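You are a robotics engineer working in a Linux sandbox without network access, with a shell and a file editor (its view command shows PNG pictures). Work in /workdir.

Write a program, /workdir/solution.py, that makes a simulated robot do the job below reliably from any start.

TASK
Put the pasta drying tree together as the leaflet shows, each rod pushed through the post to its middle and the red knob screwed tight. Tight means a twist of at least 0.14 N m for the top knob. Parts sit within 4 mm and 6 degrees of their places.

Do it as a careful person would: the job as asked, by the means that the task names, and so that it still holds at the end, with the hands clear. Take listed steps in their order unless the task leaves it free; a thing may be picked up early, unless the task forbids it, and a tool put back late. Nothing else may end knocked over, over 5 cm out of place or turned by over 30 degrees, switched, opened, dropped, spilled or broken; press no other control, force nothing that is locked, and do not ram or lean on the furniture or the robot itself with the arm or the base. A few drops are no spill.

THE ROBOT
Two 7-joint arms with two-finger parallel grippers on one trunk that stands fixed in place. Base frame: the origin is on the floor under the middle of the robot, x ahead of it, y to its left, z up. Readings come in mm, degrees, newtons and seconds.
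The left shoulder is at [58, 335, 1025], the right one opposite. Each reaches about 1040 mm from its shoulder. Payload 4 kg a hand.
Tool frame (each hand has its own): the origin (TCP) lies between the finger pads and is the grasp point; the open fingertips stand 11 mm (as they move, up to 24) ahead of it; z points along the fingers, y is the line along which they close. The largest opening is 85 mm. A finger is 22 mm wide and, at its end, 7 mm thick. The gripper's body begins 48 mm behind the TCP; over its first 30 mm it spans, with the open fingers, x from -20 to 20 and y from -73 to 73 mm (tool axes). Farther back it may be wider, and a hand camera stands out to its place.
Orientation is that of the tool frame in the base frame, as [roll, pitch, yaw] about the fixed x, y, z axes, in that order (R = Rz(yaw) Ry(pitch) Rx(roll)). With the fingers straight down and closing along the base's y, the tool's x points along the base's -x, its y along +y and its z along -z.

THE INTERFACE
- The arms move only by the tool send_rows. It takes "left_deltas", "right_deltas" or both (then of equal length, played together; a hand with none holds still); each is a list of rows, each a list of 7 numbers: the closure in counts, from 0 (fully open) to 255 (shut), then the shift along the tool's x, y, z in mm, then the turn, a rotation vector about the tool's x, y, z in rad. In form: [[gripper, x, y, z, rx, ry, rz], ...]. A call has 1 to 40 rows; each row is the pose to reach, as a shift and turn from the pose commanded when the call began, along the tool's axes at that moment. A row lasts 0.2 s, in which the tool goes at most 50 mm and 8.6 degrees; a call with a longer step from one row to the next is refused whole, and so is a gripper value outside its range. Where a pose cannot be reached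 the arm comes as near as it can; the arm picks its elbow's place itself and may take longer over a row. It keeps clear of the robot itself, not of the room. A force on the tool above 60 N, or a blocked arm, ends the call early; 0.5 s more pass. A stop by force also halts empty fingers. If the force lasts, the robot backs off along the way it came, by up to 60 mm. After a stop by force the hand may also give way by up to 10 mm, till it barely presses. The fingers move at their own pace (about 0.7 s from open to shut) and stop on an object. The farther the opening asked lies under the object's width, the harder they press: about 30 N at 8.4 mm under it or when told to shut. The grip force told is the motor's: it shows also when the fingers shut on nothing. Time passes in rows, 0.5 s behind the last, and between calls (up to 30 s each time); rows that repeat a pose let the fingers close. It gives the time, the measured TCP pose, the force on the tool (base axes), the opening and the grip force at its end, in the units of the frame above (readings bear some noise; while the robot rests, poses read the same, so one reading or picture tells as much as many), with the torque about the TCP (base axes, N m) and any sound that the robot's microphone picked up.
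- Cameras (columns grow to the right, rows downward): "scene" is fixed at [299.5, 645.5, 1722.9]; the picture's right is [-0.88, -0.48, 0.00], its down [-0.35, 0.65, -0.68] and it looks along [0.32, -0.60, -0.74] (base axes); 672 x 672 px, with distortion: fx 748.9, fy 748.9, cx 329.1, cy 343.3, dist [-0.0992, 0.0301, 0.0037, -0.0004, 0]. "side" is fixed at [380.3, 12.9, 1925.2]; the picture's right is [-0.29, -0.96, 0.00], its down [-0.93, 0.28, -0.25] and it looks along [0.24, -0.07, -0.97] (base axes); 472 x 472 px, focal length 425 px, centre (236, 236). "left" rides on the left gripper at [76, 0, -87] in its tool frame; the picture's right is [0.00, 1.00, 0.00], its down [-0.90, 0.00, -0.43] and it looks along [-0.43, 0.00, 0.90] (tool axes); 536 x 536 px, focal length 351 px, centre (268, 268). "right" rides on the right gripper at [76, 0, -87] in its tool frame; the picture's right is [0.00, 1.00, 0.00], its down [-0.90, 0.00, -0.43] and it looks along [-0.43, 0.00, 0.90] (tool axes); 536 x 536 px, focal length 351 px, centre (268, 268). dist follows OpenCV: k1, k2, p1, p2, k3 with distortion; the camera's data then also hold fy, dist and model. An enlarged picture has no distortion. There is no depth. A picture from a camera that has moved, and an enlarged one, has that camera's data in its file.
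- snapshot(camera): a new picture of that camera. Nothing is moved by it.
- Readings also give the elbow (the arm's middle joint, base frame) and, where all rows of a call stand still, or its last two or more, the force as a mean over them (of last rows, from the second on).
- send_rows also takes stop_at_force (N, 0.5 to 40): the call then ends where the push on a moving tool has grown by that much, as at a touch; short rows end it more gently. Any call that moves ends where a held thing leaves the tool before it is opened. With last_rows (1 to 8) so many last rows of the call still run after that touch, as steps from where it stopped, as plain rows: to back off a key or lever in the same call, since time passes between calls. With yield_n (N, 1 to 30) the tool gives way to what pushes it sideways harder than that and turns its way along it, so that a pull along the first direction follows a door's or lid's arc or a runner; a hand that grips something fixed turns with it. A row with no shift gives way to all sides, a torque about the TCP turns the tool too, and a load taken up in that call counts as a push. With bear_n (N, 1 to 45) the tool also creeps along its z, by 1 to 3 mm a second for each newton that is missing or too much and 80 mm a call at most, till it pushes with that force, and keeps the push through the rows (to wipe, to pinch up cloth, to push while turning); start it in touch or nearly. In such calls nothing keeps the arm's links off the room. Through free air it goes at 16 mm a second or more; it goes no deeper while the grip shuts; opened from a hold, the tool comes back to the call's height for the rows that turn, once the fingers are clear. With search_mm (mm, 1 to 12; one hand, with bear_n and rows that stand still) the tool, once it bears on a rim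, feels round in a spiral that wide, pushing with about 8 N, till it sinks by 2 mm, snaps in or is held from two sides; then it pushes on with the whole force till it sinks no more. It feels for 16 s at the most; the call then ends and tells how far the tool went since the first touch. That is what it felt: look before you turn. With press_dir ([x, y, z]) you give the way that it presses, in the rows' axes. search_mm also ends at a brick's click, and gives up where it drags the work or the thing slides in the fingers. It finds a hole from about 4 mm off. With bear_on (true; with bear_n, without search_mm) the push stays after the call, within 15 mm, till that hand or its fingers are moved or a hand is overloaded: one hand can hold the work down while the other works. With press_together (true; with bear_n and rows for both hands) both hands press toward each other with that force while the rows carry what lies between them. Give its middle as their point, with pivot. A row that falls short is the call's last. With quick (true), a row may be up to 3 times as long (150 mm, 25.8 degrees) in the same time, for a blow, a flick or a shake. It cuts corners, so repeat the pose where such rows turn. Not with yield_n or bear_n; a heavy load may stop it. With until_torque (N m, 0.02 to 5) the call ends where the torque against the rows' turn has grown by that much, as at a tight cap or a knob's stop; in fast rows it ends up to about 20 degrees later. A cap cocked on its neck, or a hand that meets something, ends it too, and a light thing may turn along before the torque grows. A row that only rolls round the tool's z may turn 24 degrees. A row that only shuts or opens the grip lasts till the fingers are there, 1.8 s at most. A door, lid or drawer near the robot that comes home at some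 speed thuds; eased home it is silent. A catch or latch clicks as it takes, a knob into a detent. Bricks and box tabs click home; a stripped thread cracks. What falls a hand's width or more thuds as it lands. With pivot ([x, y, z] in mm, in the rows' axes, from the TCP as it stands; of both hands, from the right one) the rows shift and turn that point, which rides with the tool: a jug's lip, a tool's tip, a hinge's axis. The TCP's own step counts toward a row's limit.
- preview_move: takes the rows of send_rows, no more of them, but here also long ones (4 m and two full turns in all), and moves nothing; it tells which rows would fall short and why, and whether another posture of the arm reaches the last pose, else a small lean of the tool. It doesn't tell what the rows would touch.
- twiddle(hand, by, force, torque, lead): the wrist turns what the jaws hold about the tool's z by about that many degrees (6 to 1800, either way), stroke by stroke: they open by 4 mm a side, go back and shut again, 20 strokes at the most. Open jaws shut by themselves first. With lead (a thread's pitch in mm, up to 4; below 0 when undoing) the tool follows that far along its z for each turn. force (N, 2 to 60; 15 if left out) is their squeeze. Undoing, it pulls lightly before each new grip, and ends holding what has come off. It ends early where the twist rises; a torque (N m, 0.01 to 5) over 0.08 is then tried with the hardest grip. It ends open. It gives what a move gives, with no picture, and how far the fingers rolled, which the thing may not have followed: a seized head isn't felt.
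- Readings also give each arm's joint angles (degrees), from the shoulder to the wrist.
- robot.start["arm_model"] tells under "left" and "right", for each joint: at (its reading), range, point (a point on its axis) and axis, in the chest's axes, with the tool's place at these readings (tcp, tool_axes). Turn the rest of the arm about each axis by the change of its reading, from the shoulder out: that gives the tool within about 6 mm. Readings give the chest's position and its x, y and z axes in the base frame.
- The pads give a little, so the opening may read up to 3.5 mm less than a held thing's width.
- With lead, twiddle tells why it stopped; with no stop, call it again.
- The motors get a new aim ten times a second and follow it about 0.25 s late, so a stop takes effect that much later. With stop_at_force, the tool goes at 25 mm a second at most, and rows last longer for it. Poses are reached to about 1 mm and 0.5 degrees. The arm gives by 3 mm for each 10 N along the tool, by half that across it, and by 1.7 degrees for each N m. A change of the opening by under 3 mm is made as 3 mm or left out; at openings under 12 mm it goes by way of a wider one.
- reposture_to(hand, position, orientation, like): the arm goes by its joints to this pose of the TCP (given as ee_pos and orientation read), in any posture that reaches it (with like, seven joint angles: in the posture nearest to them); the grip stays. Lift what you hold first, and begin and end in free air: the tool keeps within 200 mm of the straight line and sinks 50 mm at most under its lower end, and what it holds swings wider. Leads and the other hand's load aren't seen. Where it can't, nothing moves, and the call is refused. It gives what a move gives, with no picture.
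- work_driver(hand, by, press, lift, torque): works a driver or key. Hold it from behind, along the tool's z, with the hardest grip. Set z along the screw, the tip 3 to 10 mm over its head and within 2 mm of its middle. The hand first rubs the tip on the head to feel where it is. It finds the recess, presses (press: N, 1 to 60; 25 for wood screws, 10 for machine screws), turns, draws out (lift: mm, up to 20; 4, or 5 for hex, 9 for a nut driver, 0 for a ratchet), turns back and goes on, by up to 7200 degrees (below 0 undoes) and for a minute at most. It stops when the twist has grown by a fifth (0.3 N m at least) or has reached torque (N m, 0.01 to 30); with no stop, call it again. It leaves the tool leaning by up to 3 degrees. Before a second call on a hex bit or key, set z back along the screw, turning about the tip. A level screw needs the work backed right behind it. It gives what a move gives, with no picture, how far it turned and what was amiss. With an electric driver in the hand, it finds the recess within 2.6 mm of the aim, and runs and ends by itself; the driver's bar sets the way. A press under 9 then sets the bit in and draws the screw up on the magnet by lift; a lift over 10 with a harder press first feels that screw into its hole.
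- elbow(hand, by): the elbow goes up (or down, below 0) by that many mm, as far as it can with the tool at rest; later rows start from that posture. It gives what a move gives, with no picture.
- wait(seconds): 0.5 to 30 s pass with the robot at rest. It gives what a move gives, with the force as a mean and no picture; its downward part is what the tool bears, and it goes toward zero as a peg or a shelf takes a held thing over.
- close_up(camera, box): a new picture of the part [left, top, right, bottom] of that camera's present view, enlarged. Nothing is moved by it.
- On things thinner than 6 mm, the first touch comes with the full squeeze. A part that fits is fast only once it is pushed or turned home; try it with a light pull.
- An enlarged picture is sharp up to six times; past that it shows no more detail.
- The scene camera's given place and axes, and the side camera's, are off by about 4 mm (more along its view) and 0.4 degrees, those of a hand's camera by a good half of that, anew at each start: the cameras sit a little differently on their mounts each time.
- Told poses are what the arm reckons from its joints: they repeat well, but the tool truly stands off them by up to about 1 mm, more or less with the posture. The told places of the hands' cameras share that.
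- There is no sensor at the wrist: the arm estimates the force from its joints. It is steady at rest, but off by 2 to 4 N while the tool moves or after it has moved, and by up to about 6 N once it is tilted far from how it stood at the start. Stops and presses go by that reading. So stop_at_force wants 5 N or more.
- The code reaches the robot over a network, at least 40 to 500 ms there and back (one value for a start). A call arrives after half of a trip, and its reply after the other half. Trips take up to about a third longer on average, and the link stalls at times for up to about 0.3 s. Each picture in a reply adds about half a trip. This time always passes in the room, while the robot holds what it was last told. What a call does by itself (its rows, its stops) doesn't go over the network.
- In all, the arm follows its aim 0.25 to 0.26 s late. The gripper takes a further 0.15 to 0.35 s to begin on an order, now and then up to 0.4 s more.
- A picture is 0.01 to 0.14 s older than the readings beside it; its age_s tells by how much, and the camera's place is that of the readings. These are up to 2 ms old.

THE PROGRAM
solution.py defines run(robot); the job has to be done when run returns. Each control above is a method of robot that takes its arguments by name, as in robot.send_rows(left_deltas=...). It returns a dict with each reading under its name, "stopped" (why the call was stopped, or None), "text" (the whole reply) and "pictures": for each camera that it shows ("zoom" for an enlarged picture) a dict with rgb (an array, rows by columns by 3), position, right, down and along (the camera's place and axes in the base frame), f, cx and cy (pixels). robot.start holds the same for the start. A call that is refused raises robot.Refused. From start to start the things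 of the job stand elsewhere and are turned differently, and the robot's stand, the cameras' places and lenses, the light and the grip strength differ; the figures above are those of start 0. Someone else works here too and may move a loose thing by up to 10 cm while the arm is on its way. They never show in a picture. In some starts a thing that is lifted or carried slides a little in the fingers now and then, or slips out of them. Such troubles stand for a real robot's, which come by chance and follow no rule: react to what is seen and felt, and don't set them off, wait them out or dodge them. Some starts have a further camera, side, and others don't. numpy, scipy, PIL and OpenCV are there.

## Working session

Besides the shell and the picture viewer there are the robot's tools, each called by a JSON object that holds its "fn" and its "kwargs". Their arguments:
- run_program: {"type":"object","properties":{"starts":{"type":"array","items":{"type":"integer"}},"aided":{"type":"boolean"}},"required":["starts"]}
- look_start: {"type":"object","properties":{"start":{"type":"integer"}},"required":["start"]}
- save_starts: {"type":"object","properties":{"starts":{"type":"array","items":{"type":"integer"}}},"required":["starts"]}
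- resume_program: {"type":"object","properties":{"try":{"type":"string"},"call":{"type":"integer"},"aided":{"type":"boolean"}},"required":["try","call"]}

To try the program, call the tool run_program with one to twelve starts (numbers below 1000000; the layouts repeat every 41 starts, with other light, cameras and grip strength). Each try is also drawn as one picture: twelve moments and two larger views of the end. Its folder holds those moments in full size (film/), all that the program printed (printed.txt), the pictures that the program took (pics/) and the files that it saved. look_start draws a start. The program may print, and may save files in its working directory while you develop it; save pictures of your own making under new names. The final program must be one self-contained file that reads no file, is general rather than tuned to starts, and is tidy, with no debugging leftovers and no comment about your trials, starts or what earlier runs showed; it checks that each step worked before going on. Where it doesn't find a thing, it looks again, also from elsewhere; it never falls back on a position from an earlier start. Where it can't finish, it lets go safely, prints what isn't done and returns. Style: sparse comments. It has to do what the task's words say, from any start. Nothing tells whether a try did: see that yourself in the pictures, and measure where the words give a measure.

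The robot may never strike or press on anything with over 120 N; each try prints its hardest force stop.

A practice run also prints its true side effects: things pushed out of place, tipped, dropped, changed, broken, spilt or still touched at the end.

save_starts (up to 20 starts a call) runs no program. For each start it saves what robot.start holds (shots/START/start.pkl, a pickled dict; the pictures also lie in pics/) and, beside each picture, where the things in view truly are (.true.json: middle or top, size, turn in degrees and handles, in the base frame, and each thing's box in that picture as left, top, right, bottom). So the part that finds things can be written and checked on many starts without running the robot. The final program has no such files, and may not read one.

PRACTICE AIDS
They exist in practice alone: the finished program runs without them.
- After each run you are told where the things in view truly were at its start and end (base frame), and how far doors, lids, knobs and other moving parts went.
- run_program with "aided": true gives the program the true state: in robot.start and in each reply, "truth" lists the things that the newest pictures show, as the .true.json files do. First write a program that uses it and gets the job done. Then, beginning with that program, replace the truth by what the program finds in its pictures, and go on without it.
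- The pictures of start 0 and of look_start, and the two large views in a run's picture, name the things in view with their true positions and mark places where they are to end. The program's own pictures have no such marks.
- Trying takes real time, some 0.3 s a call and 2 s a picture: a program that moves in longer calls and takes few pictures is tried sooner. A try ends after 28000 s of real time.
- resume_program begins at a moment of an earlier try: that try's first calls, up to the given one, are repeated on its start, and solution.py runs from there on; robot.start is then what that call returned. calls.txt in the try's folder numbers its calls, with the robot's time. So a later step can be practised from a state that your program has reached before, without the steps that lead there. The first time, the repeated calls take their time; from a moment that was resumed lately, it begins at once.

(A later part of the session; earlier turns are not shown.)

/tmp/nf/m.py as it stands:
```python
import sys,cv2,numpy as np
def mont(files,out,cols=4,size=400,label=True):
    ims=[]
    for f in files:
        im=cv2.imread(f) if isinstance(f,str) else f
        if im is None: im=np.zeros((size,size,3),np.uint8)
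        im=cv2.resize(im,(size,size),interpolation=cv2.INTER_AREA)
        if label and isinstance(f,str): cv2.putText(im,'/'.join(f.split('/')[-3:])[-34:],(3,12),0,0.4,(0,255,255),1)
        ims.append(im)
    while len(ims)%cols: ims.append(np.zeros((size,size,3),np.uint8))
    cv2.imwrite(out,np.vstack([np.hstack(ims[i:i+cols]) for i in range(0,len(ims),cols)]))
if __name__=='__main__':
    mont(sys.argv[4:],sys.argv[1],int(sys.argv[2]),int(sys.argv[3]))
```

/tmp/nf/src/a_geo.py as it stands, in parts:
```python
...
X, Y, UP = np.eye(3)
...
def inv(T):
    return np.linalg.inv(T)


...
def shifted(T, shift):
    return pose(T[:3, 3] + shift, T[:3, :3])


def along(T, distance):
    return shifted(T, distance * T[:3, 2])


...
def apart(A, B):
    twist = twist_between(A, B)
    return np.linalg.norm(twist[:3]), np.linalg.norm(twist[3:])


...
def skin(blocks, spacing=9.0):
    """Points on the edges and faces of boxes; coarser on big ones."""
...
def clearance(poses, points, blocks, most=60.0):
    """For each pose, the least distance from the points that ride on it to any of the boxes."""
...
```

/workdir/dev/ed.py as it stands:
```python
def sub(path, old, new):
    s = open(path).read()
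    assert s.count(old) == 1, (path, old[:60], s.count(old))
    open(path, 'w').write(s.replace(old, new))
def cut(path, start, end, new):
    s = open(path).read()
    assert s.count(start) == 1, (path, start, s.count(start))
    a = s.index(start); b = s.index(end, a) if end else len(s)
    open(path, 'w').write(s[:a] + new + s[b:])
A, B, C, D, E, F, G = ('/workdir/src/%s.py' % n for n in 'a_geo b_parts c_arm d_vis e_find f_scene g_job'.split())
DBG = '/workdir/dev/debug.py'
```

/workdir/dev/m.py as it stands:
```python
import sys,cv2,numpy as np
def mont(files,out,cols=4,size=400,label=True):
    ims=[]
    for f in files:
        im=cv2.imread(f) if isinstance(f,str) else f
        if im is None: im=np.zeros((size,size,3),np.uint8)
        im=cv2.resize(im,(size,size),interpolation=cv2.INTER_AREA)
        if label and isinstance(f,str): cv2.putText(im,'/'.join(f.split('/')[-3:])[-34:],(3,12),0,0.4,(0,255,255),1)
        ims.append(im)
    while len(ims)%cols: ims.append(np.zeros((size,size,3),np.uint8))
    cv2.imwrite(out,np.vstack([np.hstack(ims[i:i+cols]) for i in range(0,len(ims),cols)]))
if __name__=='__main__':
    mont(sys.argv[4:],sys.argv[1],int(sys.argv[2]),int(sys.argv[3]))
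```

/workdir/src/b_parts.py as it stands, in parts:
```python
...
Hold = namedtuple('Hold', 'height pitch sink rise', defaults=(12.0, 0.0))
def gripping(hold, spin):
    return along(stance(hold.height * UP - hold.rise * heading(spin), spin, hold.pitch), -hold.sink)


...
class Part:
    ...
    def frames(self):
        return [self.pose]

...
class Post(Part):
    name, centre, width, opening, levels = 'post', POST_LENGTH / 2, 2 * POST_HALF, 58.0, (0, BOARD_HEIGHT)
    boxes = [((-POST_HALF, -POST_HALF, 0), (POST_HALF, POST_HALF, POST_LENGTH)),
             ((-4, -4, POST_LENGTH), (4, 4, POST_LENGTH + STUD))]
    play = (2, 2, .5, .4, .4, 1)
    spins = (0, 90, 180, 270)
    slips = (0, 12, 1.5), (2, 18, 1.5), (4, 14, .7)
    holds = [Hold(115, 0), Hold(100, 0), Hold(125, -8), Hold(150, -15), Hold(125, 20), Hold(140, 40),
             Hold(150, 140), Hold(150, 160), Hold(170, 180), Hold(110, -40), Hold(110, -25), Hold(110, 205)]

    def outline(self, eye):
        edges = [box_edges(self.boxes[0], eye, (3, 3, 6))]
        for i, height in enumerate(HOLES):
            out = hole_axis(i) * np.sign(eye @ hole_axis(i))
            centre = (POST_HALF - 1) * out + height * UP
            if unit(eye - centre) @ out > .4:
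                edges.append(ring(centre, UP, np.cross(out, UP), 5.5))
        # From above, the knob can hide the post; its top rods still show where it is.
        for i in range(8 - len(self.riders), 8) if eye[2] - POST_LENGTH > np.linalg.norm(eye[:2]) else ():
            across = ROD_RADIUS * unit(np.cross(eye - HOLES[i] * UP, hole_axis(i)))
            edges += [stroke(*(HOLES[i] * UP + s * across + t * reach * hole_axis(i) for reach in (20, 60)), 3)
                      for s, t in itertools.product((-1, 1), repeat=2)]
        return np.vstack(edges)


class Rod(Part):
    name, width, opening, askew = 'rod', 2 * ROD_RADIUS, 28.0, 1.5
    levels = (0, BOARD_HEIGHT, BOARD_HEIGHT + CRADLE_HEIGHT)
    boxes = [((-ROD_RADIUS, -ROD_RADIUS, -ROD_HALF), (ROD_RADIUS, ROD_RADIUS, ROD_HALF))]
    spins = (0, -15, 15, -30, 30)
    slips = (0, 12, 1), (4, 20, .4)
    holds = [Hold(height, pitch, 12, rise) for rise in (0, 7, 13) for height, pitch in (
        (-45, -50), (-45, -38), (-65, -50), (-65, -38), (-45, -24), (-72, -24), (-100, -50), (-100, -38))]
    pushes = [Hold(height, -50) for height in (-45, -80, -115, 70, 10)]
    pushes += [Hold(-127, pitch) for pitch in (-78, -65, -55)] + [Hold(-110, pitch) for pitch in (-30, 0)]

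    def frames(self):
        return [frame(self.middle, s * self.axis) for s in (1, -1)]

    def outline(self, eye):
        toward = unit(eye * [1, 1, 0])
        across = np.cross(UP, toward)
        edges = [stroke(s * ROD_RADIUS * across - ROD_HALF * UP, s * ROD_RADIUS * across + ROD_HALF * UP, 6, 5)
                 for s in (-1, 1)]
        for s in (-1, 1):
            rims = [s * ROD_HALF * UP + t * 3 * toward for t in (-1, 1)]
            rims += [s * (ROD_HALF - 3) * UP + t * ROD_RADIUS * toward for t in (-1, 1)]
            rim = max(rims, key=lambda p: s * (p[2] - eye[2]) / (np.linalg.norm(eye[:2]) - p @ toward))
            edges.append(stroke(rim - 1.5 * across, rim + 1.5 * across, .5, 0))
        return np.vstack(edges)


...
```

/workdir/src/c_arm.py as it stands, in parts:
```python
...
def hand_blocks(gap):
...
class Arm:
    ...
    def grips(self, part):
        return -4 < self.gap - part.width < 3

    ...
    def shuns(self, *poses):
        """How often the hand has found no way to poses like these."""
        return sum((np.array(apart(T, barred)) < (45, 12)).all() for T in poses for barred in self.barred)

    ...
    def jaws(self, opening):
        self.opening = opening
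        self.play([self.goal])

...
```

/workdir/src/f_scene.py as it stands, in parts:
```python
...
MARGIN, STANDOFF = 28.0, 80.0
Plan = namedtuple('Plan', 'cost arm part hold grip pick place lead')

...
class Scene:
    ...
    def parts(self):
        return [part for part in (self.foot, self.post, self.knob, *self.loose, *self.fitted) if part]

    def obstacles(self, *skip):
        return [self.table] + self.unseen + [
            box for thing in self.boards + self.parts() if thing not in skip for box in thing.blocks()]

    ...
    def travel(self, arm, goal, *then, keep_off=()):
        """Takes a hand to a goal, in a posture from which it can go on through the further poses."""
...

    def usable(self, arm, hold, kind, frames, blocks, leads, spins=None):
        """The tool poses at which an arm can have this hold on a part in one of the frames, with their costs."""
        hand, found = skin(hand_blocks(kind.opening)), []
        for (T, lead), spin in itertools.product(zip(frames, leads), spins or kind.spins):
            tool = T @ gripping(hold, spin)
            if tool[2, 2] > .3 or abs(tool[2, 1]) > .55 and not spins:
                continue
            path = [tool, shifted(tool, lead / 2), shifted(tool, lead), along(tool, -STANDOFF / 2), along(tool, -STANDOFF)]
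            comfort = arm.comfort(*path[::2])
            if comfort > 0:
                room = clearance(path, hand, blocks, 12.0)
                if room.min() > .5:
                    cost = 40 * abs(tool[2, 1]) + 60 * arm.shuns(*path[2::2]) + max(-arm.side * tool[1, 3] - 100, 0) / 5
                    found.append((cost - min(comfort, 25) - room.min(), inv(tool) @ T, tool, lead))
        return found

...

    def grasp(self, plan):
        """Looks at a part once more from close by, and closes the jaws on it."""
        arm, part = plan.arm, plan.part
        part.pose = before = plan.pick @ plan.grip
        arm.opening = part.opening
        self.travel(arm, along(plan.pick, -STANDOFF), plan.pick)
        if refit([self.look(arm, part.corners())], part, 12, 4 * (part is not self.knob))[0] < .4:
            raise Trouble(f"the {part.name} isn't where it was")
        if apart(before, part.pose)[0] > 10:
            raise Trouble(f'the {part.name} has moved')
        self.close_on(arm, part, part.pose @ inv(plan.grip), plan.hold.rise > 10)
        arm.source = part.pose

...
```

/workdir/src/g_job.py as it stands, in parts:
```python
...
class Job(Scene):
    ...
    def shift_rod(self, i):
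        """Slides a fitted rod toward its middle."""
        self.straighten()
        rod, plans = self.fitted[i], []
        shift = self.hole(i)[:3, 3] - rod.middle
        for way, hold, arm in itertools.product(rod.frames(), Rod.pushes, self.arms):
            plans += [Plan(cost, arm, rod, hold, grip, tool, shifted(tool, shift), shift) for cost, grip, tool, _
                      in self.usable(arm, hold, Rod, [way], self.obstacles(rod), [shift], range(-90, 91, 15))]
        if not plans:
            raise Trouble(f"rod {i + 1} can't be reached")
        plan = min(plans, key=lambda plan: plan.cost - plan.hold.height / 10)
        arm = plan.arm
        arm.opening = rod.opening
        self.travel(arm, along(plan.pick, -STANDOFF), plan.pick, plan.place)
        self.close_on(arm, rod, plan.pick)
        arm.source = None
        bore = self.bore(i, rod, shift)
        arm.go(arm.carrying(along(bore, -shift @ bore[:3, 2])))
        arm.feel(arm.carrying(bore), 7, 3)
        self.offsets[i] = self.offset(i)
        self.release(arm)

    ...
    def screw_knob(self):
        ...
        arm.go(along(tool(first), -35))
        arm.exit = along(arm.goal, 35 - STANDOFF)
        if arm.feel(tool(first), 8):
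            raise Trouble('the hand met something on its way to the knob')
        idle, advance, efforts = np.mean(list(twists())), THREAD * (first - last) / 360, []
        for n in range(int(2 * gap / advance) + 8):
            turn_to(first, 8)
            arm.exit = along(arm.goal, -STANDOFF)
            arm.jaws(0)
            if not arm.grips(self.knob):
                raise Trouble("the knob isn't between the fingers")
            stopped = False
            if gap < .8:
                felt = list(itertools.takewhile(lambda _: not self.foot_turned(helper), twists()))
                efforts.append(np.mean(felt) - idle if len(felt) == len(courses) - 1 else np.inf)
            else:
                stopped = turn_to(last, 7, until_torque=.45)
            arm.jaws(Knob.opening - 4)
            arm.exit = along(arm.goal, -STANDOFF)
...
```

```bash
cd /workdir && cat src/d_vis.py src/e_find.py
```

```text
# ---------------------------------------------------------------- fitting outlines to pictures

class View:
    """A picture of a hand's camera, with the things that may hide others in it."""

    def __init__(self, picture, arm, things):
        self.rgb = np.asarray(picture['rgb'], np.float32)
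        self.size = self.rgb.shape[0]
        self.lens = np.array([[picture['f'], 0, picture['cx'] - .5], [0, picture['f'], picture['cy'] - .5], [0, 0, 1]])
        self.arm, self.tool = arm, arm.pose
        self.seat = inv(self.tool) @ pose(picture['position'], np.column_stack(
            [picture['right'], picture['down'], picture['along']]))
        self.screens = [(thing, box) for thing in things for box in thing.blocks()]
        self.slopes = {}

    @property
    def camera(self):
        return self.tool @ self.arm.mount @ self.seat

    @property
    def eye(self):
        return self.camera[:3, 3]

    def project(self, points, camera=None):
        p = apply(inv(self.camera if camera is None else camera), points) @ self.lens.T
        return p[..., :2] / np.maximum(p[..., 2:], 1)

    def scale(self, points):
        return self.lens[0, 0] / np.maximum(apply(inv(self.camera), points)[..., 2], 20)

    def ray(self, pixel):
        return unit(self.camera[:3, :3] @ inv(self.lens) @ np.r_[pixel, 1])

    def sees(self, part, points):
        uv = self.project(points)
        return ((uv > 3) & (uv < self.size - 4)).all(1) & unhidden(
            self.eye, points, [box for thing, box in self.screens if thing not in (part, *part.riders)])

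    def normals(self, T, edges):
        way = self.project(apply(T, edges[:, :3] + edges[:, 3:])) - self.project(apply(T, edges[:, :3]))
        return unit(way + 1e-9)[:, ::-1] * [1, -1]

    def edges(self, part, T):
        """The points of a part's outline that are in sight, and the outline's normals in the picture."""
        edges = part.outline(apply(inv(T), self.eye))
        edges = edges[self.sees(part, apply(T, edges[:, :3]))]
        return edges[:, :3], self.normals(T, edges)

    def flat(self, T, half, step):
        """The picture laid out on the x-y plane of T."""
        n = 2 * int(half / step) + 1
        grid = np.array([[step, 0, -step * (n // 2)], [0, step, -step * (n // 2)], [0, 0, 0], [0, 0, 1]])
        return cv2.warpPerspective(self.rgb, self.lens @ (inv(self.camera) @ T @ grid)[:3], (n, n),
                                   flags=cv2.INTER_LINEAR | cv2.WARP_INVERSE_MAP)

    def contrast(self, uv, normals, blur):
        """The size of the colour step across a line through each pixel."""
        blur = max(1.0, round(blur * 2) / 2)
        if blur not in self.slopes:
            soft = cv2.GaussianBlur(self.rgb, (0, 0), blur) * (blur * 1.45 / 8)
            self.slopes[blur] = cv2.Sobel(soft, -1, 1, 0), cv2.Sobel(soft, -1, 0, 1)
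        uv, normals = uv.astype(np.float32), normals.astype(np.float32)
        gx, gy = (cv2.remap(g, uv, None, cv2.INTER_LINEAR) for g in self.slopes[blur])
        return np.linalg.norm(gx * normals[..., :1] + gy * normals[..., 1:], axis=-1)


def sweep(views, part, axes, *ranges, blur=1.0):
    """Tries every mix of (twist index, reach, step) about the axes, and leaves the part where it fits best."""
    twists = np.zeros((1, 6))
    for index, reach, step in ranges:
        values = np.arange(-int(reach / step), int(reach / step) + 1) * step
        twists = (twists[:, None] + values[:, None] * np.eye(6)[index]).reshape(-1, 6)
    turns = Rotation.from_rotvec(np.radians(twists[:, 3:])).as_matrix()
    local = inv(axes) @ part.pose
    score = -1e-4 * np.abs(twists).sum(1)
    for view in views:
        points, normals = view.edges(part, part.pose)
        if len(points):
            soft = blur * np.median(view.scale(apply(part.pose, points)))
            for some in np.array_split(np.arange(len(twists)), len(twists) // 2000 + 1):
                moved = apply(local, points) @ turns[some].transpose(0, 2, 1) + twists[some, None, :3]
                step = view.contrast(view.project(moved, inv(axes) @ view.camera), normals, soft)
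                score[some] += (step / (step + 25)).sum(1)
    part.pose = nudged(axes, twists[score.argmax()]) @ local
    return score.max()


def rodlike(core, *sides):
    """From 0 to 1, how much a colour stands out from those beside it as pale wood does."""
    def shades(colour):
        red, green, blue = np.moveaxis(colour, -1, 0)
        return np.log(red + green + 40), 2 * (red - blue) / (red + 30)
    (light, warmth), (lights, warmths) = shades(core), shades(np.array(sides))
    ridge = np.maximum(light - lights.max(0), warmth - 1.7 * warmths.max(0))
    return np.clip(ridge / .2, 0, 1) * (core[..., 0] > core[..., 2] + 6)


def slide(views, rod, reach, bias):
    """Moves a rod along itself to where the pictures show two ends and no break between them."""
    half, shifts = int(ROD_HALF), np.arange(-reach, reach + 1)
    run, span = np.arange(-reach - half - 8, reach + half + 9), np.abs(np.arange(-half - 8, half + 9)) - half
    line, score = rod.middle + run[:, None] * rod.axis, -bias * np.minimum(np.abs(shifts) / 8, 1)
    ends = np.clip(1 - np.abs(span + .5) / 3, 0, 1) / 3 - (span < -6) / 6
    for view in views:
        across = np.arange(-10, 11)[:, None, None] * unit(np.cross(view.eye - rod.middle, rod.axis))
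        strip = cv2.remap(view.rgb, view.project(line + across).astype(np.float32), None, cv2.INTER_LINEAR)
        seen = np.convolve(view.sees(rod, line), np.ones(7), 'same') == 7
        soft = np.log(cv2.GaussianBlur(strip, (0, 0), 1)[7:14] + 20)
        change = np.roll(soft, 2, 1) - np.roll(soft, -2, 1)
        change = np.linalg.norm(change - .75 * change.mean(2, keepdims=True), axis=2).mean(0)
        breaks = np.maximum(1.5 * change / (change + .06) - .5, 0) * seen
        wood = (rodlike(strip[8:13].mean(0), strip[:3].mean(0), strip[-3:].mean(0)) - .3) * seen
        score += np.convolve(breaks, ends, 'valid') + .015 * np.convolve(wood, span < 0, 'valid')
    rod.pose = along(rod.pose, shifts[score.argmax()])


def match(view, part, T, reach):
    """Pairs outline points with the nearest clear edges. Returns the pairs and how many points were in sight."""
    points, normals = view.edges(part, T)
    if not len(points):
        return (points, normals, normals, np.zeros(0)), 0
    uv, scale = view.project(apply(T, points)), view.scale(apply(T, points))
    ticks = np.linspace(-1, 1, 41)
    span = (reach * scale + 1.5)[:, None]
    step = view.contrast(uv[:, None] + (span * ticks)[..., None] * normals[:, None], normals[:, None],
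                         .3 * np.median(scale))
    step = cv2.GaussianBlur(step, (5, 1), 1)
    peaks = (step[:, 1:-1] >= step[:, :-2]) & (step[:, 1:-1] > step[:, 2:]) & (step[:, 1:-1] > 5)
    k = (peaks * step[:, 1:-1] * (1 - .7 * ticks[1:-1] ** 2)).argmax(1) + 1
    a, b, c = (step[np.arange(len(k)), k + d] for d in (-1, 0, 1))
    offset = ticks[k] + .025 * (c - a) / np.maximum(2 * b - a - c, 1e-6)
    ok = peaks.any(1)
    found = uv + span * offset[:, None] * normals
    return (points[ok], normals[ok], found[ok], scale[ok]), len(points)


def misses(view, pairs, T, camera=None):
    points, normals, found, scale = pairs
    return ((view.project(apply(T, points), camera) - found) * normals).sum(1) / scale


def share(view, part, T):
    """How much of a part's outline lies on edges in a picture."""
    pairs, total = match(view, part, T, 1.2)
    return (np.abs(misses(view, pairs, T)) < .5 + .4 / pairs[3]).sum() / max(total, 30)


def solve(residuals, x, noise):
    """Robust least squares; each unknown is counted in units of how far it may be off."""
    r = residuals(x)
    J = np.column_stack([(residuals(x + .01 * e) - r) / .01 for e in np.eye(len(x))])
    step = np.zeros(len(x))
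    for _ in range(12):
        weight = .25 / (noise ** 2 + (r + J @ step) ** 2)
        step = -np.linalg.solve(J.T * weight @ J + np.eye(len(x)), J.T * weight @ r + x)
    return x + step


def polish(views, *fits, slack=0.0, reaches=(2.5, 1.5, 1.0)):
    """Fits each (part, axes, spread in mm and degrees) to the edges; a camera may stand off its told place by
    the slack. Returns the shares that fit, by part and view."""
    spread = np.concatenate([fit[2] for fit in fits] + [[slack] * 3] * len(views))
    basis = np.diag(spread)[np.flatnonzero(spread)]
    starts = [inv(axes) @ part.pose for part, axes, _ in fits]

    def poses(x):
        return [nudged(fit[1], twist) @ start
                for fit, start, twist in zip(fits, starts, (x @ basis)[:6 * len(fits)].reshape(-1, 6))]

    def sights(x):
        return [(view, fit[0], shifted(T, shift)) for fit, T in zip(fits, poses(x))
                for view, shift in zip(views, (x @ basis)[6 * len(fits):].reshape(-1, 3))]

    def residuals(x):
        return np.concatenate([misses(view, pairs, T) for (view, _, T), pairs in zip(sights(x), found)])
    x = np.zeros(len(basis))
    for reach in reaches:
        found = [match(*sight, reach)[0] for sight in sights(x)]
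        x = solve(residuals, x, reach / 3)
    for fit, T in zip(fits, poses(x)):
        fit[0].pose = T
    return np.reshape([share(*sight) for sight in sights(x)], (len(fits), -1))


def track(views, part, axes, spread, *ranges, slack=0.0):
    """Fits a part where it is taken to be, unless a search finds a clearly better place. Returns its shares."""
    told, fits = part.pose, []
    for search in ((), ranges):
        part.pose = told
        sweep(views, part, axes, *search, blur=1.3)
        if isinstance(part, Rod):
            slide(views, part, 40, .8)
        shares = polish(views, (part, axes, spread), slack=slack)[0]
        fits.append((shares[0] + shares[1:].sum() / 2 - .08 * bool(search), shares, part.pose))
    _, shares, part.pose = max(fits, key=lambda fit: fit[0])
    return shares


def fit_held(views, base, part, tool):
    """Fits a part in the jaws together with what it goes into. Returns their shares in the first view."""
    pads = apply(inv(part.pose), along(tool, 12)[:3, 3])[2]
    jaws = frame(apply(part.pose, pads * UP), part.axis, np.cross(tool[:3, 1], part.axis))
    track(views, base, base.pose, base.play, (0, 9, 1), (1, 9, 1), (5, 3, 1), slack=1)
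    track(views, part, jaws, part.give, *part.slips, slack=1)
    return polish(views, (base, base.pose, base.play), (part, jaws, part.give), slack=1)[:, 0]


def fit_threaded(view, rod, hole, reach):
    """Fits a rod that sits in a hole, where it lies level if it is balanced. Returns the share that fits."""
    sweep([view], rod, hole, (0, 1.5, .5), (4, 2.5, .25))
    slide([view], rod, reach, .4)
    offset = apply(inv(hole), rod.middle)[2]
    start, fits = along(hole, offset) if abs(offset) < POST_HALF else rod.pose, []
    for shift in (0, -4, 4):
        rod.pose = along(start, shift)
        shares = polish([view], (rod, hole, (.5, 1.5, 5, 1.5, .3, 0)), reaches=(4, 2.5, 1.5, 1))
        fits.append((sweep([view], rod, hole), shares[0, 0], rod.pose))
    _, best, rod.pose = max(fits, key=lambda fit: fit[0])
    return best


def refit(views, part, reach, swing):
    """Follows a resting part that may have shifted or turned a little. Returns the share that fits in each view."""
    sweep(views, part, pose(part.middle), (0, reach, 1.5), (1, reach, 1.5), (5, swing, .75), blur=1.5)
    return polish(views, (part, pose(part.middle), (3, 3, 0, 0, 0, min(swing, 2))), slack=1)[0]


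def calibrate(views, foot):
    """Finds how a hand's camera truly sits, and where the foot is, from that camera's views of it."""
    arm = views[0].arm
    spread = np.r_[2.5, 2.5, 2.5, .3, .3, .3, 5, 5, .7, 2, [.35] * 3 * len(views)]

    def unpack(x):
        x = x * spread
        T = nudged(foot.pose, np.r_[x[6:9], 0, 0, x[9]])
        return nudged(CAMERA, x[:6]) @ inv(CAMERA), T, [shifted(T, slack) for slack in x[10:].reshape(-1, 3)]

    def residuals(x):
        mount, _, places = unpack(x)
        return np.concatenate([misses(view, pairs, T, view.tool @ mount @ view.seat)
                               for view, pairs, T in zip(views, found, places)])
    x, seen = np.zeros(len(spread)), []
    for view in views:
        guess = Foot(foot.pose)
        sweep([view], guess, guess.pose, (0, 14, 1), (1, 14, 1), (2, 6, 2))
        polish([view], (guess, guess.pose, (5, 5, 3, .5, .5, 2)))
        seen.append(guess.pose)
    for noise in (1.0, .4, .3):
        found = [match(view, foot, T, 1.2)[0] for view, T in zip(views, seen)]
        x = solve(residuals, x, noise)
        arm.mount, place, seen = unpack(x)
    if min(share(view, foot, T) for view, T in zip(views, seen)) < .55:
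        arm.mount = np.eye(4)
        raise Trouble(f"the {arm.name} camera's views of the foot don't agree")
    foot.pose = pose(np.r_[place[:2, 3], foot.pose[2, 3]], place[:3, :3])
# ---------------------------------------------------------------- finding the parts

def mean_over(image, length, width):
    return cv2.blur(image, (2 * int(length / 4) + 1, 2 * int(width / 4) + 1))


def slid(image, dx, dy):
    return np.roll(image, (-int(round(dy / 2)), -int(round(dx / 2))), (0, 1))


def scan(view, height, angles, respond, count, gap, fan=25):
    """The best places and courses for a pattern in a level plane, at 2 mm a pixel."""
    sight = view.ray(np.array([.5, .3]) * view.size)
    centre = view.eye + sight * (height - view.eye[2]) / sight[2]
    hits = []
    for angle in angles:
        T = pose(centre, turn(UP, angle))
        score = respond(view.flat(T, 490, 2.0))[85:-85, 85:-85].copy()
        for _ in range(count):
            v, u = np.unravel_index(score.argmax(), score.shape)
            hits.append((score[v, u], T @ pose(np.r_[2.0 * (np.array([u, v]) - len(score) // 2), 0])))
            score[max(v - gap[1] // 2, 0):v + gap[1] // 2 + 1, max(u - gap[0] // 2, 0):u + gap[0] // 2 + 1] = -9
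    best = []
    for score, T in sorted(hits, key=lambda hit: -hit[0]):
        if score > 0 and len(best) < count and not any(
                (np.abs(t[:2]) < gap).all() and abs(wrap(t[5], 180)) <= fan
                for t in (twist_between(B, T) for _, B in best)):
            best.append((score, T))
    return best


def foot_response(image):
    white = np.log(image.min(2) + 20)
    inside, outside = mean_over(white, 130, 18), mean_over(white, 110, 8)
    inner, outer = mean_over(white, 18, 130), mean_over(white, 8, 110)
    rims = [slid(inside, 0, s * 66) for s in (-1, 1)] + [slid(inner, s * 66, 0) for s in (-1, 1)]
    beyond = [slid(outside, 0, s * 90) for s in (-1, 1)] + [slid(outer, s * 90, 0) for s in (-1, 1)]
    darkest = np.min(rims, 0)
    return np.tanh(darkest - np.array(beyond)).mean(0) + .5 * np.tanh(darkest - mean_over(white, 24, 24))


def hole_response(image):
    core = mean_over(np.log(image[..., 0] + 20), 5, 5)
    around = np.min([slid(core, 10 * x, 10 * y) for x, y in ((1, 0), (-1, 0), (0, 1), (0, -1))], 0)
    wood = mean_over((image[..., 0] - image[..., 2]) / (image[..., 0] + 20), 200, 20)
    dark = cv2.dilate(np.minimum(around - core, .5), np.ones((3, 3)))
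    row = [slid(dark, x, 0) for x in (-60, -20, 20, 60)]
    return (np.sum(row, 0) - np.max(row, 0)) / 3 * (wood > .08)


def rod_response(image):
    core = mean_over(image, 9, 5)
    ridge = rodlike(core, slid(core, 0, 9), slid(core, 0, -9))
    beyond = mean_over(ridge, 20, 1)
    return mean_over(ridge, 276, 1) - .1 * (slid(beyond, 156, 0) + slid(beyond, -156, 0))


def board_response(image):
    wood = np.clip((image[..., 0] - image[..., 2]) / (image[..., 0] + 20) / .25, 0, 1)
    a, b = BOARD_HALF
    long, short = mean_over(wood, 1.8 * a, 10), mean_over(wood, 10, 1.8 * b)
    steps = [slid(long, 0, s * (b - 8)) - slid(long, 0, s * (b + 12)) for s in (-1, 1)]
    steps += [slid(short, s * (a - 8), 0) - slid(short, s * (a + 12), 0) for s in (-1, 1)]
    return np.mean(steps, 0) * mean_over(wood, 1.8 * a, 1.8 * b)


def shown_twice(shares, least=.5):
    return np.sort(shares)[-2] > least


def find_foot(views):
    fits = []
    for view in views:
        for _, T in scan(view, TABLE + FOOT_HEIGHT, range(0, 90, 10), foot_response, 2, (60, 60), 90):
            foot = Foot(T)
            sweep([view], foot, T, (0, 12, 2), (1, 12, 2), (5, 24, 1.5), blur=2)
            if share(view, foot, foot.pose) > .25:
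                sweep(views, foot, foot.pose, (0, 8, 2), (1, 8, 2), blur=2)
                shares = polish(views, (foot, foot.pose, (5, 5, 0, 0, 0, 3)), slack=3)[0]
                if shown_twice(shares):
                    fits.append((shares.sum(), foot))
    return max(fits, key=lambda fit: fit[0], default=(0, None))[1]


def find_boards(views, foot):
    hits = [hit for view in views
            for hit in scan(view, TABLE + BOARD_HEIGHT, range(0, 180, 4), board_response, 2, (150, 150), 90)]
    boards = []
    for score, T in sorted(hits, key=lambda hit: -hit[0]):
        if score > .4 and len(boards) < 2 and all(apart(T, board.pose)[0] > 220 for board in boards):
            cradle_side = np.sign(T[:3, 1] @ (T[:3, 3] - foot.middle))
            boards.append(Board(frame(T[:3, 3], UP, cradle_side * T[:3, 0])))
            refit(views, boards[-1], 15, 3)
    return boards


def lying_fits(views, kind, T):
    """Fits for a rod or the post that was guessed from the first view: level on each surface, then at any slant."""
    eye = views[0].eye
    for level in kind.levels[::-1]:
        bar = kind(T)
        bar.pose = shifted(T, (bar.middle - eye) * (TABLE + level + kind.width / 2 - T[2, 3]) / (T[2, 3] - eye[2]))
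        sweep(views[:1], bar, frame(bar.middle, bar.axis), (1, 5, 1), (2, 12, 1), (3, 2, .25))
        yield bar, refit(views, bar, 3, 1)
    bar = kind(T)

    def axes():
        return frame(bar.middle, bar.axis, eye - bar.middle)
    sweep(views[:1], bar, axes(), (1, 6, 1), (3, 3, .3))
    sweep(views, bar, axes(), (0, 42, 2), (4, 20, .8), blur=1.5)
    sweep(views, bar, axes(), (2, 30, .7))
    shares = polish(views, (bar, axes(), (3, 3, 3, 1.5, 1.5, 4 * (kind is Post))), slack=.5)[0]
    if bar.corners()[:, 2].min() > TABLE - 8:
        yield bar, shares


def ridge(view, rod):
    """How much a rod's place in a picture looks like a rod."""
    across = np.cross(view.eye - rod.middle, rod.axis)
    image = view.flat(frame(rod.middle, np.cross(rod.axis, across), rod.axis), 170, 2.0)
    return rod_response(image)[84:87, 85].max()


def same_line(view, rod, other):
    normal = unit(np.cross(other.axis, other.middle - view.eye))
    ends = apply(rod.pose, [-100 * UP, 100 * UP])
    return np.abs((ends - view.eye) @ normal).max() < 9 and np.linalg.norm(rod.middle - other.middle) < 150


def find_rods(views, fitted, heights):
    """Rods other than the fitted ones, the clearest first."""
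    fits = []
    for height, k in itertools.product(heights, range(len(views))):
        order = views[k:] + views[:k]
        for score, T in scan(order[0], height, range(0, 180, 2), rod_response, 12, (140, 8)):
            guess = Rod(frame(T[:3, 3], T[:3, 0]))
            known = fitted + [rod for clear, rod, _ in fits if clear > .93]
            if score < .45 or any(same_line(order[0], guess, rod) for rod in known):
                continue
            for rank, (rod, shares) in enumerate(lying_fits(order, Rod, guess.pose)):
                ridges = np.array([ridge(view, rod) for view in order]) * (shares > .35)
                best = np.argsort(ridges)[-2:]
                if ridges[best].min() > .62:
                    fits.append((ridges[best].mean() - .01 * rank ** 2, rod, [order[i] for i in best]))
                if ridges[best].min() > .95 and shares[best].min() > .5:
                    break
    rods = []
    for clear, rod, best in sorted(fits, key=lambda fit: -fit[0]):
        if clear > .62 and not any(same_line(view, rod, known) for known in fitted + rods for view in best):
            rods.append(rod)
    return rods


def find_post(views):
    fits = []
    for k in range(len(views)):
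        order = views[k:] + views[:k]
        for score, T in scan(order[0], TABLE + BOARD_HEIGHT + Post.width, range(0, 180, 3), hole_response, 2, (60, 12)):
            for way, odd in itertools.product((1, -1), (0, 1)) if score > .12 else ():
                lying = frame(T[:3, 3] - POST_HALF * UP, way * T[:3, 0])
                guess = nudged(lying, (0, 0, -np.mean(HOLES[odd::2]), 0, 0, 90 - 90 * odd))
                fits += [(np.sort(shares)[-3:].sum(), post) for post, shares in lying_fits(order, Post, guess)
                         if shown_twice(shares)]
        if k and fits:
            break
    return max(fits, key=lambda fit: fit[0], default=(0, None))[1]


def red_mask(view):
    red, rest = view.rgb[..., 0], view.rgb[..., 1:]
    mask = (red > 1.55 * rest.max(2) + 8) & (rest[..., 0] < 1.25 * rest[..., 1] + 12)
    return cv2.morphologyEx(mask.astype(np.uint8), cv2.MORPH_CLOSE, np.ones((3, 3)))


def red_spots(views):
    """Places where two or more views show a red patch of the knob's size, the surest first."""
    blobs = []
    for view in views:
        _, _, stats, middles = cv2.connectedComponentsWithStats(red_mask(view))
        blobs.append([(middle, area) for middle, area in zip(middles[1:], stats[1:, cv2.CC_STAT_AREA]) if area > 40])

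    def likeness(view, found, place):
        uv, radius = view.project(place), KNOB_RADIUS * view.scale(place)
        return max([1 - abs(np.log(area / np.pi / radius ** 2)) for middle, area in found
                    if np.linalg.norm(uv - middle) < .5 * radius] + [0])
    spots = []
    for (a, ours), (b, theirs) in itertools.combinations(zip(views, blobs), 2):
        for (p, _), (q, _) in itertools.product(ours, theirs):
            u, v = a.ray(p), b.ray(q)
            s, t = np.linalg.lstsq(np.column_stack([u, -v]), b.eye - a.eye, rcond=None)[0]
            place = (a.eye + s * u + b.eye + t * v) / 2
            if TABLE + 5 < place[2] < TABLE + 320:
                likes = [likeness(view, found, place) for view, found in zip(views, blobs)]
                if shown_twice(likes, .1):
                    spots.append((sum(likes), place))
    return [place for _, place in sorted(spots, key=lambda spot: -spot[0])]


def centred(patch):
    rows, columns = np.nonzero(patch)
    return np.roll(patch, (60 - int(rows.mean() + .5), 60 - int(columns.mean() + .5)), (0, 1)) if len(rows) else patch


def orient_knob(views, place):
    """The knob at about a place, turned as close views show it."""
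    axes = np.array([np.sqrt(1 - z * z) * heading(137.5 * i) + z * UP for i, z in enumerate(np.linspace(-1, 1, 300))])
    guesses = [Knob(along(frame(place, axis), -Knob.centre)) for axis in axes]
    overlap = np.zeros(len(guesses))
    for view in views:
        zoom, uv = 1.5 / view.scale(place), view.project(place)
        patch = cv2.warpAffine(red_mask(view), np.column_stack([zoom * np.eye(2), 60 - zoom * uv]), (120, 120))
        patch = centred(cv2.drawContours(patch, cv2.findContours(patch, cv2.RETR_EXTERNAL, cv2.CHAIN_APPROX_NONE)[0],
                                         -1, 1, cv2.FILLED))
        for i, guess in enumerate(guesses):
            drawn = np.zeros_like(patch)
            for rims in Knob.rims:
                points = (view.project(apply(guess.pose, rims[::2])) - uv) * zoom + 60
                cv2.fillConvexPoly(drawn, cv2.convexHull(np.int32(16 * points)), 1, shift=4)
            drawn = centred(drawn)
            overlap[i] += (drawn & patch).sum() / (drawn | patch).sum()
    tries = [guesses[0], guesses[-1]]
    for _ in range(5):
        tries.append(Knob(guesses[overlap.argmax()].pose))
        overlap[axes @ tries[-1].axis > .85] = 0
    fits = []
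    for knob in tries:
        sweep(views, knob, pose(place), (0, 9, 1.5), (1, 9, 1.5), (2, 9, 1.5), blur=1.2)
        shares = polish(views, (knob, along(knob.pose, knob.centre), (4, 4, 4, 12, 12, 0)), slack=1,
                        reaches=(3, 2.5, 1.5, 1))[0]
        if shown_twice(shares, .55):
            fits.append((shares.sum(), knob))
    return max(fits, key=lambda fit: fit[0], default=(0, None))[1]
```

```bash
cd /workdir/dev && cat off.py && cp -r ../src ../src_bak_030 && python3 - <<'P'
from ed import *
sub(F, "Plan = namedtuple('Plan', 'cost arm part hold grip pick place lead')", "Plan = namedtuple('Plan', 'cost arm part hold opening grip pick place lead')")
cut(F, "    def usable(self", "    def grasp(self", '''    def usable(self, arm, hold, opening, frames, leads, blocks, spins):
        """The tool poses at which an arm can have this hold on a part in one of the frames, with their costs."""
        hand, found = skin(hand_blocks(opening)), []
        for (T, lead), spin in itertools.product(zip(frames, leads), spins):
            tool = T @ gripping(hold, spin)
            if tool[2, 2] > .3 or abs(tool[2, 1]) > .55 and hold not in Rod.pushes:
                continue
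            path = [tool, shifted(tool, lead / 2), shifted(tool, lead), along(tool, -STANDOFF / 2),
                    along(tool, -STANDOFF)]
            comfort = arm.comfort(*path[::2])
            if comfort > 0:
                room = clearance(path, hand, blocks, 12.0)
                if room.min() > .5:
                    cost = 40 * abs(tool[2, 1]) + 60 * arm.shuns(*path[2::2])
                    cost += max(-arm.side * tool[1, 3] - 100, 0) / 5 - min(comfort, 25) - room.min()
                    found.append((cost, inv(tool) @ T, tool, lead))
        return found

    def picks(self, arm, hold, part, blocks):
        """The ways to take a part; where it lies close to something, the jaws open less."""
        for penalty, opening in ((0, part.opening), (15, part.width + 7)):
            found = self.usable(arm, hold, opening, part.frames(), [20 * UP] * 2, blocks, part.spins)
            if found:
                return [(cost + penalty, opening, grip, tool) for cost, grip, tool, _ in found]
        return []

    def choose(self, parts, spots, leads, extra=()):
        """Which arm takes which part how, so that it can bring it to one of the spots from its lead."""
        kind, plans = type(parts[0]), []
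        for rank, hold in enumerate(kind.holds):
            if plans and min(plan.cost for plan in plans) < 5 * rank - 60:
                break
            for arm in self.arms:
                places = self.usable(arm, hold, kind.opening, spots, leads, self.obstacles(*parts) + list(extra),
                                     kind.spins)
                for part in parts if places else ():
                    plans += [Plan(5 * rank + a + b + np.dot(apart(pick, place), (.03, .1)),
                                   arm, part, hold, opening, grip, pick, place, lead)
                              for a, opening, grip, pick in self.picks(arm, hold, part, self.obstacles(part) + list(extra))
                              for b, _, place, lead in places]
        return min(plans, key=lambda plan: plan.cost, default=None)

''')
sub(F, "        arm.opening = part.opening\n        self.travel(arm, along(plan.pick", "        arm.opening = plan.opening\n        self.travel(arm, along(plan.pick")
sub(F, """        arm.jaws(0)
        if not arm.grips(part):
            arm.jaws(part.opening)""", """        opening = arm.opening
        arm.jaws(0)
        if not arm.grips(part):
            arm.jaws(opening)""")
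sub(G, """            plans += [Plan(cost, arm, rod, hold, grip, tool, shifted(tool, shift), shift) for cost, grip, tool, _
                      in self.usable(arm, hold, Rod, [way], self.obstacles(rod), [shift], range(-90, 91, 15))]""",
"""            ways = self.usable(arm, hold, rod.opening, [way], [shift], self.obstacles(rod), range(-90, 91, 15))
            plans += [Plan(cost, arm, rod, hold, rod.opening, grip, tool, shifted(tool, shift), shift)
                      for cost, grip, tool, _ in ways]""")
P
grep -n "usable\|Plan(" debug.py; python3 - <<'P'
import sys; sys.path.insert(0,'/workdir/dev')
from off import *
print([h for h in Rod.holds if h in Rod.pushes])
P
```

```text
import json,glob,os,sys,time
for f in sorted(glob.glob('/workdir/src/[a-z]_*.py')): exec(compile(open(f).read(),f,'exec'))
from m import mont
np.set_printoptions(precision=2,suppress=True,linewidth=170)
class FA:
    def __init__(s,name): s.name=name; s.mount=np.eye(4); s.pose=np.eye(4)
    def blocks(s): return placed(s.pose,hand_blocks(85))
def pic(path):
    c=json.load(open(path[:-4]+'.json')); c={k:(np.array(v) if isinstance(v,list) else v) for k,v in c.items()}
    c['rgb']=cv2.imread(path)[...,::-1].copy(); return c
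def views(run):
    log=json.load(open(run+'/log.json')); P=[pic(p) for p in sorted(glob.glob(run+'/pics/*.png')) if '/000_' not in p]
    arms={n:FA(n) for n in('left','right')}; out=[]; T=[]
    for e in log:
        p=min(P,key=lambda p:np.abs(p['position']-e['pos']).sum()+abs(p['f']-e['f'])); a=arms[e['arm']]; a.pose=np.array(e['pose'])
        v=View(p,a,[a]); v.tag=e['tag']; out.append(v)
        for t in e['truth']:
            if not any(u['name']==t['name'] and u['centre']==t['centre'] for u in T): T.append(t)
    return out,T
def draw(v,parts,k=1):
    im=cv2.resize(v.rgb[...,::-1].astype(np.uint8),None,fx=k,fy=k,interpolation=cv2.INTER_CUBIC)
    for part in parts:
        if part is None: continue
        p,n=v.edges(part,part.pose)
        for u in v.project(apply(part.pose,p)): cv2.circle(im,tuple((((u+.5)*k-.5)*16).astype(int).tolist()),12,(0,255,0),-1,cv2.LINE_AA,4)
    return im
[Hold(height=-45, pitch=-50, sink=12, rise=0)]
```

```bash
cd /workdir/dev && python3 - <<'P'
from ed import *
sub(F, "frames, leads, blocks, spins):", "frames, leads, blocks, spins, slant=.55):")
sub(F, "abs(tool[2, 1]) > .55 and hold not in Rod.pushes:", "abs(tool[2, 1]) > slant:")
sub(G, "self.obstacles(rod), range(-90, 91, 15))", "self.obstacles(rod), range(-90, 91, 15), 1)")
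P
(python3 t_moved.py post 0 200 > /tmp/post.txt 2>&1 &); python3 t_moved.py rod 0 100 > /tmp/rod.txt 2>&1; sleep 5; cat /tmp/post.txt /tmp/rod.txt
```

```text
29 9 [ 77. 176.  -4.] moved [ 90. -20.   0.] gap [42.] [] the post can't be taken the right way cpu 0
46 6 [-29. 118. -14.] moved [-66. -46. -10.] gap [9.] [] the post can't be taken the right way cpu 0
100 0 [ 11. 111. -14.] moved [ 23. -99. -10.] gap [2.] [] the post can't be taken the right way cpu 0
103 3 [103. 206.  -4.] moved [87. 47.  0.] gap [7.] [] the post can't be taken the right way cpu 0
126 6 [ 79.  97. -14.] moved [ 46. -53. -10.] gap [1.] [] the post can't be taken the right way cpu 0
157 17 [ 48. 235.  -4.] moved [ 86. -20.   0.] gap [16.] [] the post can't be taken the right way cpu 0
179 19 [ 75. 143.  -4.] moved [55. -7.  0.] gap [42.] [] the post can't be taken the right way cpu 0
181 1 [-48. 124. -14.] moved [  6. -63. -10.] gap [6.] [] the post can't be taken the right way cpu 0
184 4 [-74.  96. -14.] moved [ -16. -116.  -10.] gap [1.] [] the post can't be taken the right way cpu 0
186 6 [106. 123. -14.] moved [ 66. -59. -10.] gap [4.] [] the post can't be taken the right way cpu 0
bad 10 of 200
[((0, (115, 0, 12.0, 0.0), 58.0), 107), ((0, (100, 0, 12.0, 0.0), 58.0), 34), ((0, (125, -8, 12.0, 0.0), 58.0), 16), ((0, (115, 0, 12.0, 0.0), 39.0), 14), ((0, (100, 0, 12.0, 0.0), 39.0), 5), ((1, (115, 0, 12.0, 0.0), 58.0), 5), ((0, (170, 180, 12.0, 0.0), 39.0), 3), ((1, (125, -8, 12.0, 0.0), 58.0), 2), ((0, (125, -8, 12.0, 0.0), 39.0), 2), ((1, (100, 0, 12.0, 0.0), 58.0), 1), ((0, (125, 20, 12.0, 0.0), 39.0), 1)]
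0 0 [  94. -393.  -25.] moved [ 79. -34. -24.] gap [12.] [] the rod can't be taken the right way cpu 2
8 8 [ 89. 391. -25.] moved [ 49.  80. -24.] gap [13.] [] the rod can't be taken the right way cpu 2
9 9 [ -41. -192.  -15.] moved [-24.  77. -14.] gap [4.] [] the rod can't be taken the right way cpu 3
11 11 [  88. -215.  -15.] moved [ 54.  84. -14.] gap [4.] [] the rod can't be taken the right way cpu 3
17 17 [ 42. 473. -25.] moved [ 86.  50. -24.] gap [18.] [] the rod can't be taken the right way cpu 3
39 19 [ 18. 406. -25.] moved [ -5.  89. -24.] gap [17.] [] the rod can't be taken the right way cpu 3
49 9 [ -37. -232.  -15.] moved [-16.  82. -14.] gap [1.] [] the rod can't be taken the right way cpu 2
50 10 [ -82. -431.  -25.] moved [-39. -85. -24.] gap [18.] [] the rod can't be taken the right way cpu 2
55 15 [  63. -466.  -25.] moved [ 23. -90. -24.] gap [11.] [] the rod can't be taken the right way cpu 3
58 18 [ -39. -442.  -25.] moved [-27. -31. -24.] gap [10.] [] the rod can't be taken the right way cpu 3
69 9 [ -78. -437.  -25.] moved [-53. -78. -24.] gap [13.] [] the rod can't be taken the right way cpu 3
73 13 [ -25. -279.  -15.] moved [-15.  73. -14.] gap [5.] [] the rod can't be taken the right way cpu 1
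77 17 [ -60. -429.  -25.] moved [ -9. -87. -24.] gap [14.] [] the rod can't be taken the right way cpu 3
78 18 [-69. 392. -25.] moved [-62.  77. -24.] gap [11.] [] the rod can't be taken the right way cpu 3
82 2 [  21. -431.  -25.] moved [ 30. -87. -24.] gap [10.] [] the rod can't be taken the right way cpu 3
90 10 [-105.  450.  -25.] moved [-67.  38. -24.] gap [18.] [] the rod can't be taken the right way cpu 2
95 15 [ 91. 427. -25.] moved [ 44.  71. -24.] gap [50.] [] the rod can't be taken the right way cpu 2
bad 17 of 100
[((0, (-45, -38, 12, 13), 28.0), 30), ((0, (-45, -24, 12, 13), 28.0), 26), ((0, (-72, -24, 12, 13), 28.0), 6), ((0, (-45, -38, 12, 13), 17.0), 5), ((0, (-100, -38, 12, 13), 28.0), 2), ((0, (-72, -24, 12, 13), 17.0), 2), ((0, (-72, -24, 12, 7), 28.0), 2), ((0, (-65, -50, 12, 13), 28.0), 2), ((0, (-45, -50, 12, 13), 28.0), 2), ((0, (-45, -24, 12, 13), 17.0), 2), ((1, (-45, -24, 12, 13), 28.0), 1), ((0, (-72, -24, 12, 0), 28.0), 1), ((0, (-65, -38, 12, 13), 28.0), 1), ((1, (-45, -38, 12, 13), 28.0), 1)]
```

```bash
cd /workdir/dev && python3 - <<'P'
from ed import *
sub(B, """Hold(110, -25), Hold(110, 205)]
""", """Hold(110, -25), Hold(110, 205)]
    holds += [Hold(height, pitch, 19) for height, pitch in ((115, 0), (75, 0), (170, 0), (210, 0), (40, 0), (235, 0))]
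""")
sub(B, """(-100, -50), (-100, -38))]
""", """(-100, -50), (-100, -38))]
    holds += [Hold(height, 0, 12, 8.5) for height in (-45, 0, -85, -120)]
""")
sub(F, "plan.hold.rise > 10", "plan.hold.rise > 8")
P
(python3 t_moved.py post 0 200 > /tmp/post.txt 2>&1 &); python3 t_moved.py rod 0 100 > /tmp/rod.txt 2>&1; sleep 5; cat /tmp/post.txt /tmp/rod.txt
```

```text
29 9 [ 77. 176.  -4.] moved [ 90. -20.   0.] gap [42.] [] the post can't be taken the right way cpu 0
103 3 [103. 206.  -4.] moved [87. 47.  0.] gap [7.] [] the post can't be taken the right way cpu 0
157 17 [ 48. 235.  -4.] moved [ 86. -20.   0.] gap [16.] [] the post can't be taken the right way cpu 0
179 19 [ 75. 143.  -4.] moved [55. -7.  0.] gap [42.] [] the post can't be taken the right way cpu 0
186 6 [106. 123. -14.] moved [ 66. -59. -10.] gap [4.] [] the post can't be taken the right way cpu 0
bad 5 of 200
[((0, (115, 0, 12.0, 0.0), 58.0), 107), ((0, (100, 0, 12.0, 0.0), 58.0), 34), ((0, (125, -8, 12.0, 0.0), 58.0), 16), ((0, (115, 0, 12.0, 0.0), 39.0), 14), ((1, (115, 0, 12.0, 0.0), 58.0), 6), ((0, (100, 0, 12.0, 0.0), 39.0), 5), ((0, (75, 0, 19, 0.0), 58.0), 3), ((0, (170, 180, 12.0, 0.0), 39.0), 2), ((1, (100, 0, 12.0, 0.0), 58.0), 2), ((1, (125, -8, 12.0, 0.0), 58.0), 2), ((0, (125, -8, 12.0, 0.0), 39.0), 2), ((0, (125, 20, 12.0, 0.0), 39.0), 1), ((0, (115, 0, 19, 0.0), 58.0), 1)]
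0 0 [  94. -393.  -25.] moved [ 79. -34. -24.] gap [12.] [] the rod can't be taken the right way cpu 2
8 8 [ 89. 391. -25.] moved [ 49.  80. -24.] gap [13.] [] the rod can't be taken the right way cpu 2
58 18 [ -39. -442.  -25.] moved [-27. -31. -24.] gap [10.] [] the rod can't be taken the right way cpu 3
82 2 [  21. -431.  -25.] moved [ 30. -87. -24.] gap [10.] [] the rod can't be taken the right way cpu 3
bad 4 of 100
[((0, (-45, -38, 12, 13), 28.0), 30), ((0, (-45, -24, 12, 13), 28.0), 23), ((0, (-72, -24, 12, 13), 28.0), 6), ((0, (-45, 0, 12, 8.5), 28.0), 6), ((0, (-45, -38, 12, 13), 17.0), 5), ((0, (-120, 0, 12, 8.5), 28.0), 5), ((0, (-45, 0, 12, 8.5), 17.0), 3), ((0, (-100, -38, 12, 13), 28.0), 2), ((0, (-72, -24, 12, 13), 17.0), 2), ((0, (-72, -24, 12, 7), 28.0), 2), ((1, (-45, -38, 12, 13), 28.0), 2), ((0, (-65, -50, 12, 13), 28.0), 2), ((0, (-45, -50, 12, 13), 28.0), 2), ((0, (-45, -24, 12, 13), 17.0), 2), ((1, (-45, -50, 12, 13), 28.0), 1), ((0, (-85, 0, 12, 8.5), 28.0), 1), ((0, (-72, -24, 12, 0), 28.0), 1), ((0, (-65, -38, 12, 13), 28.0), 1)]
```

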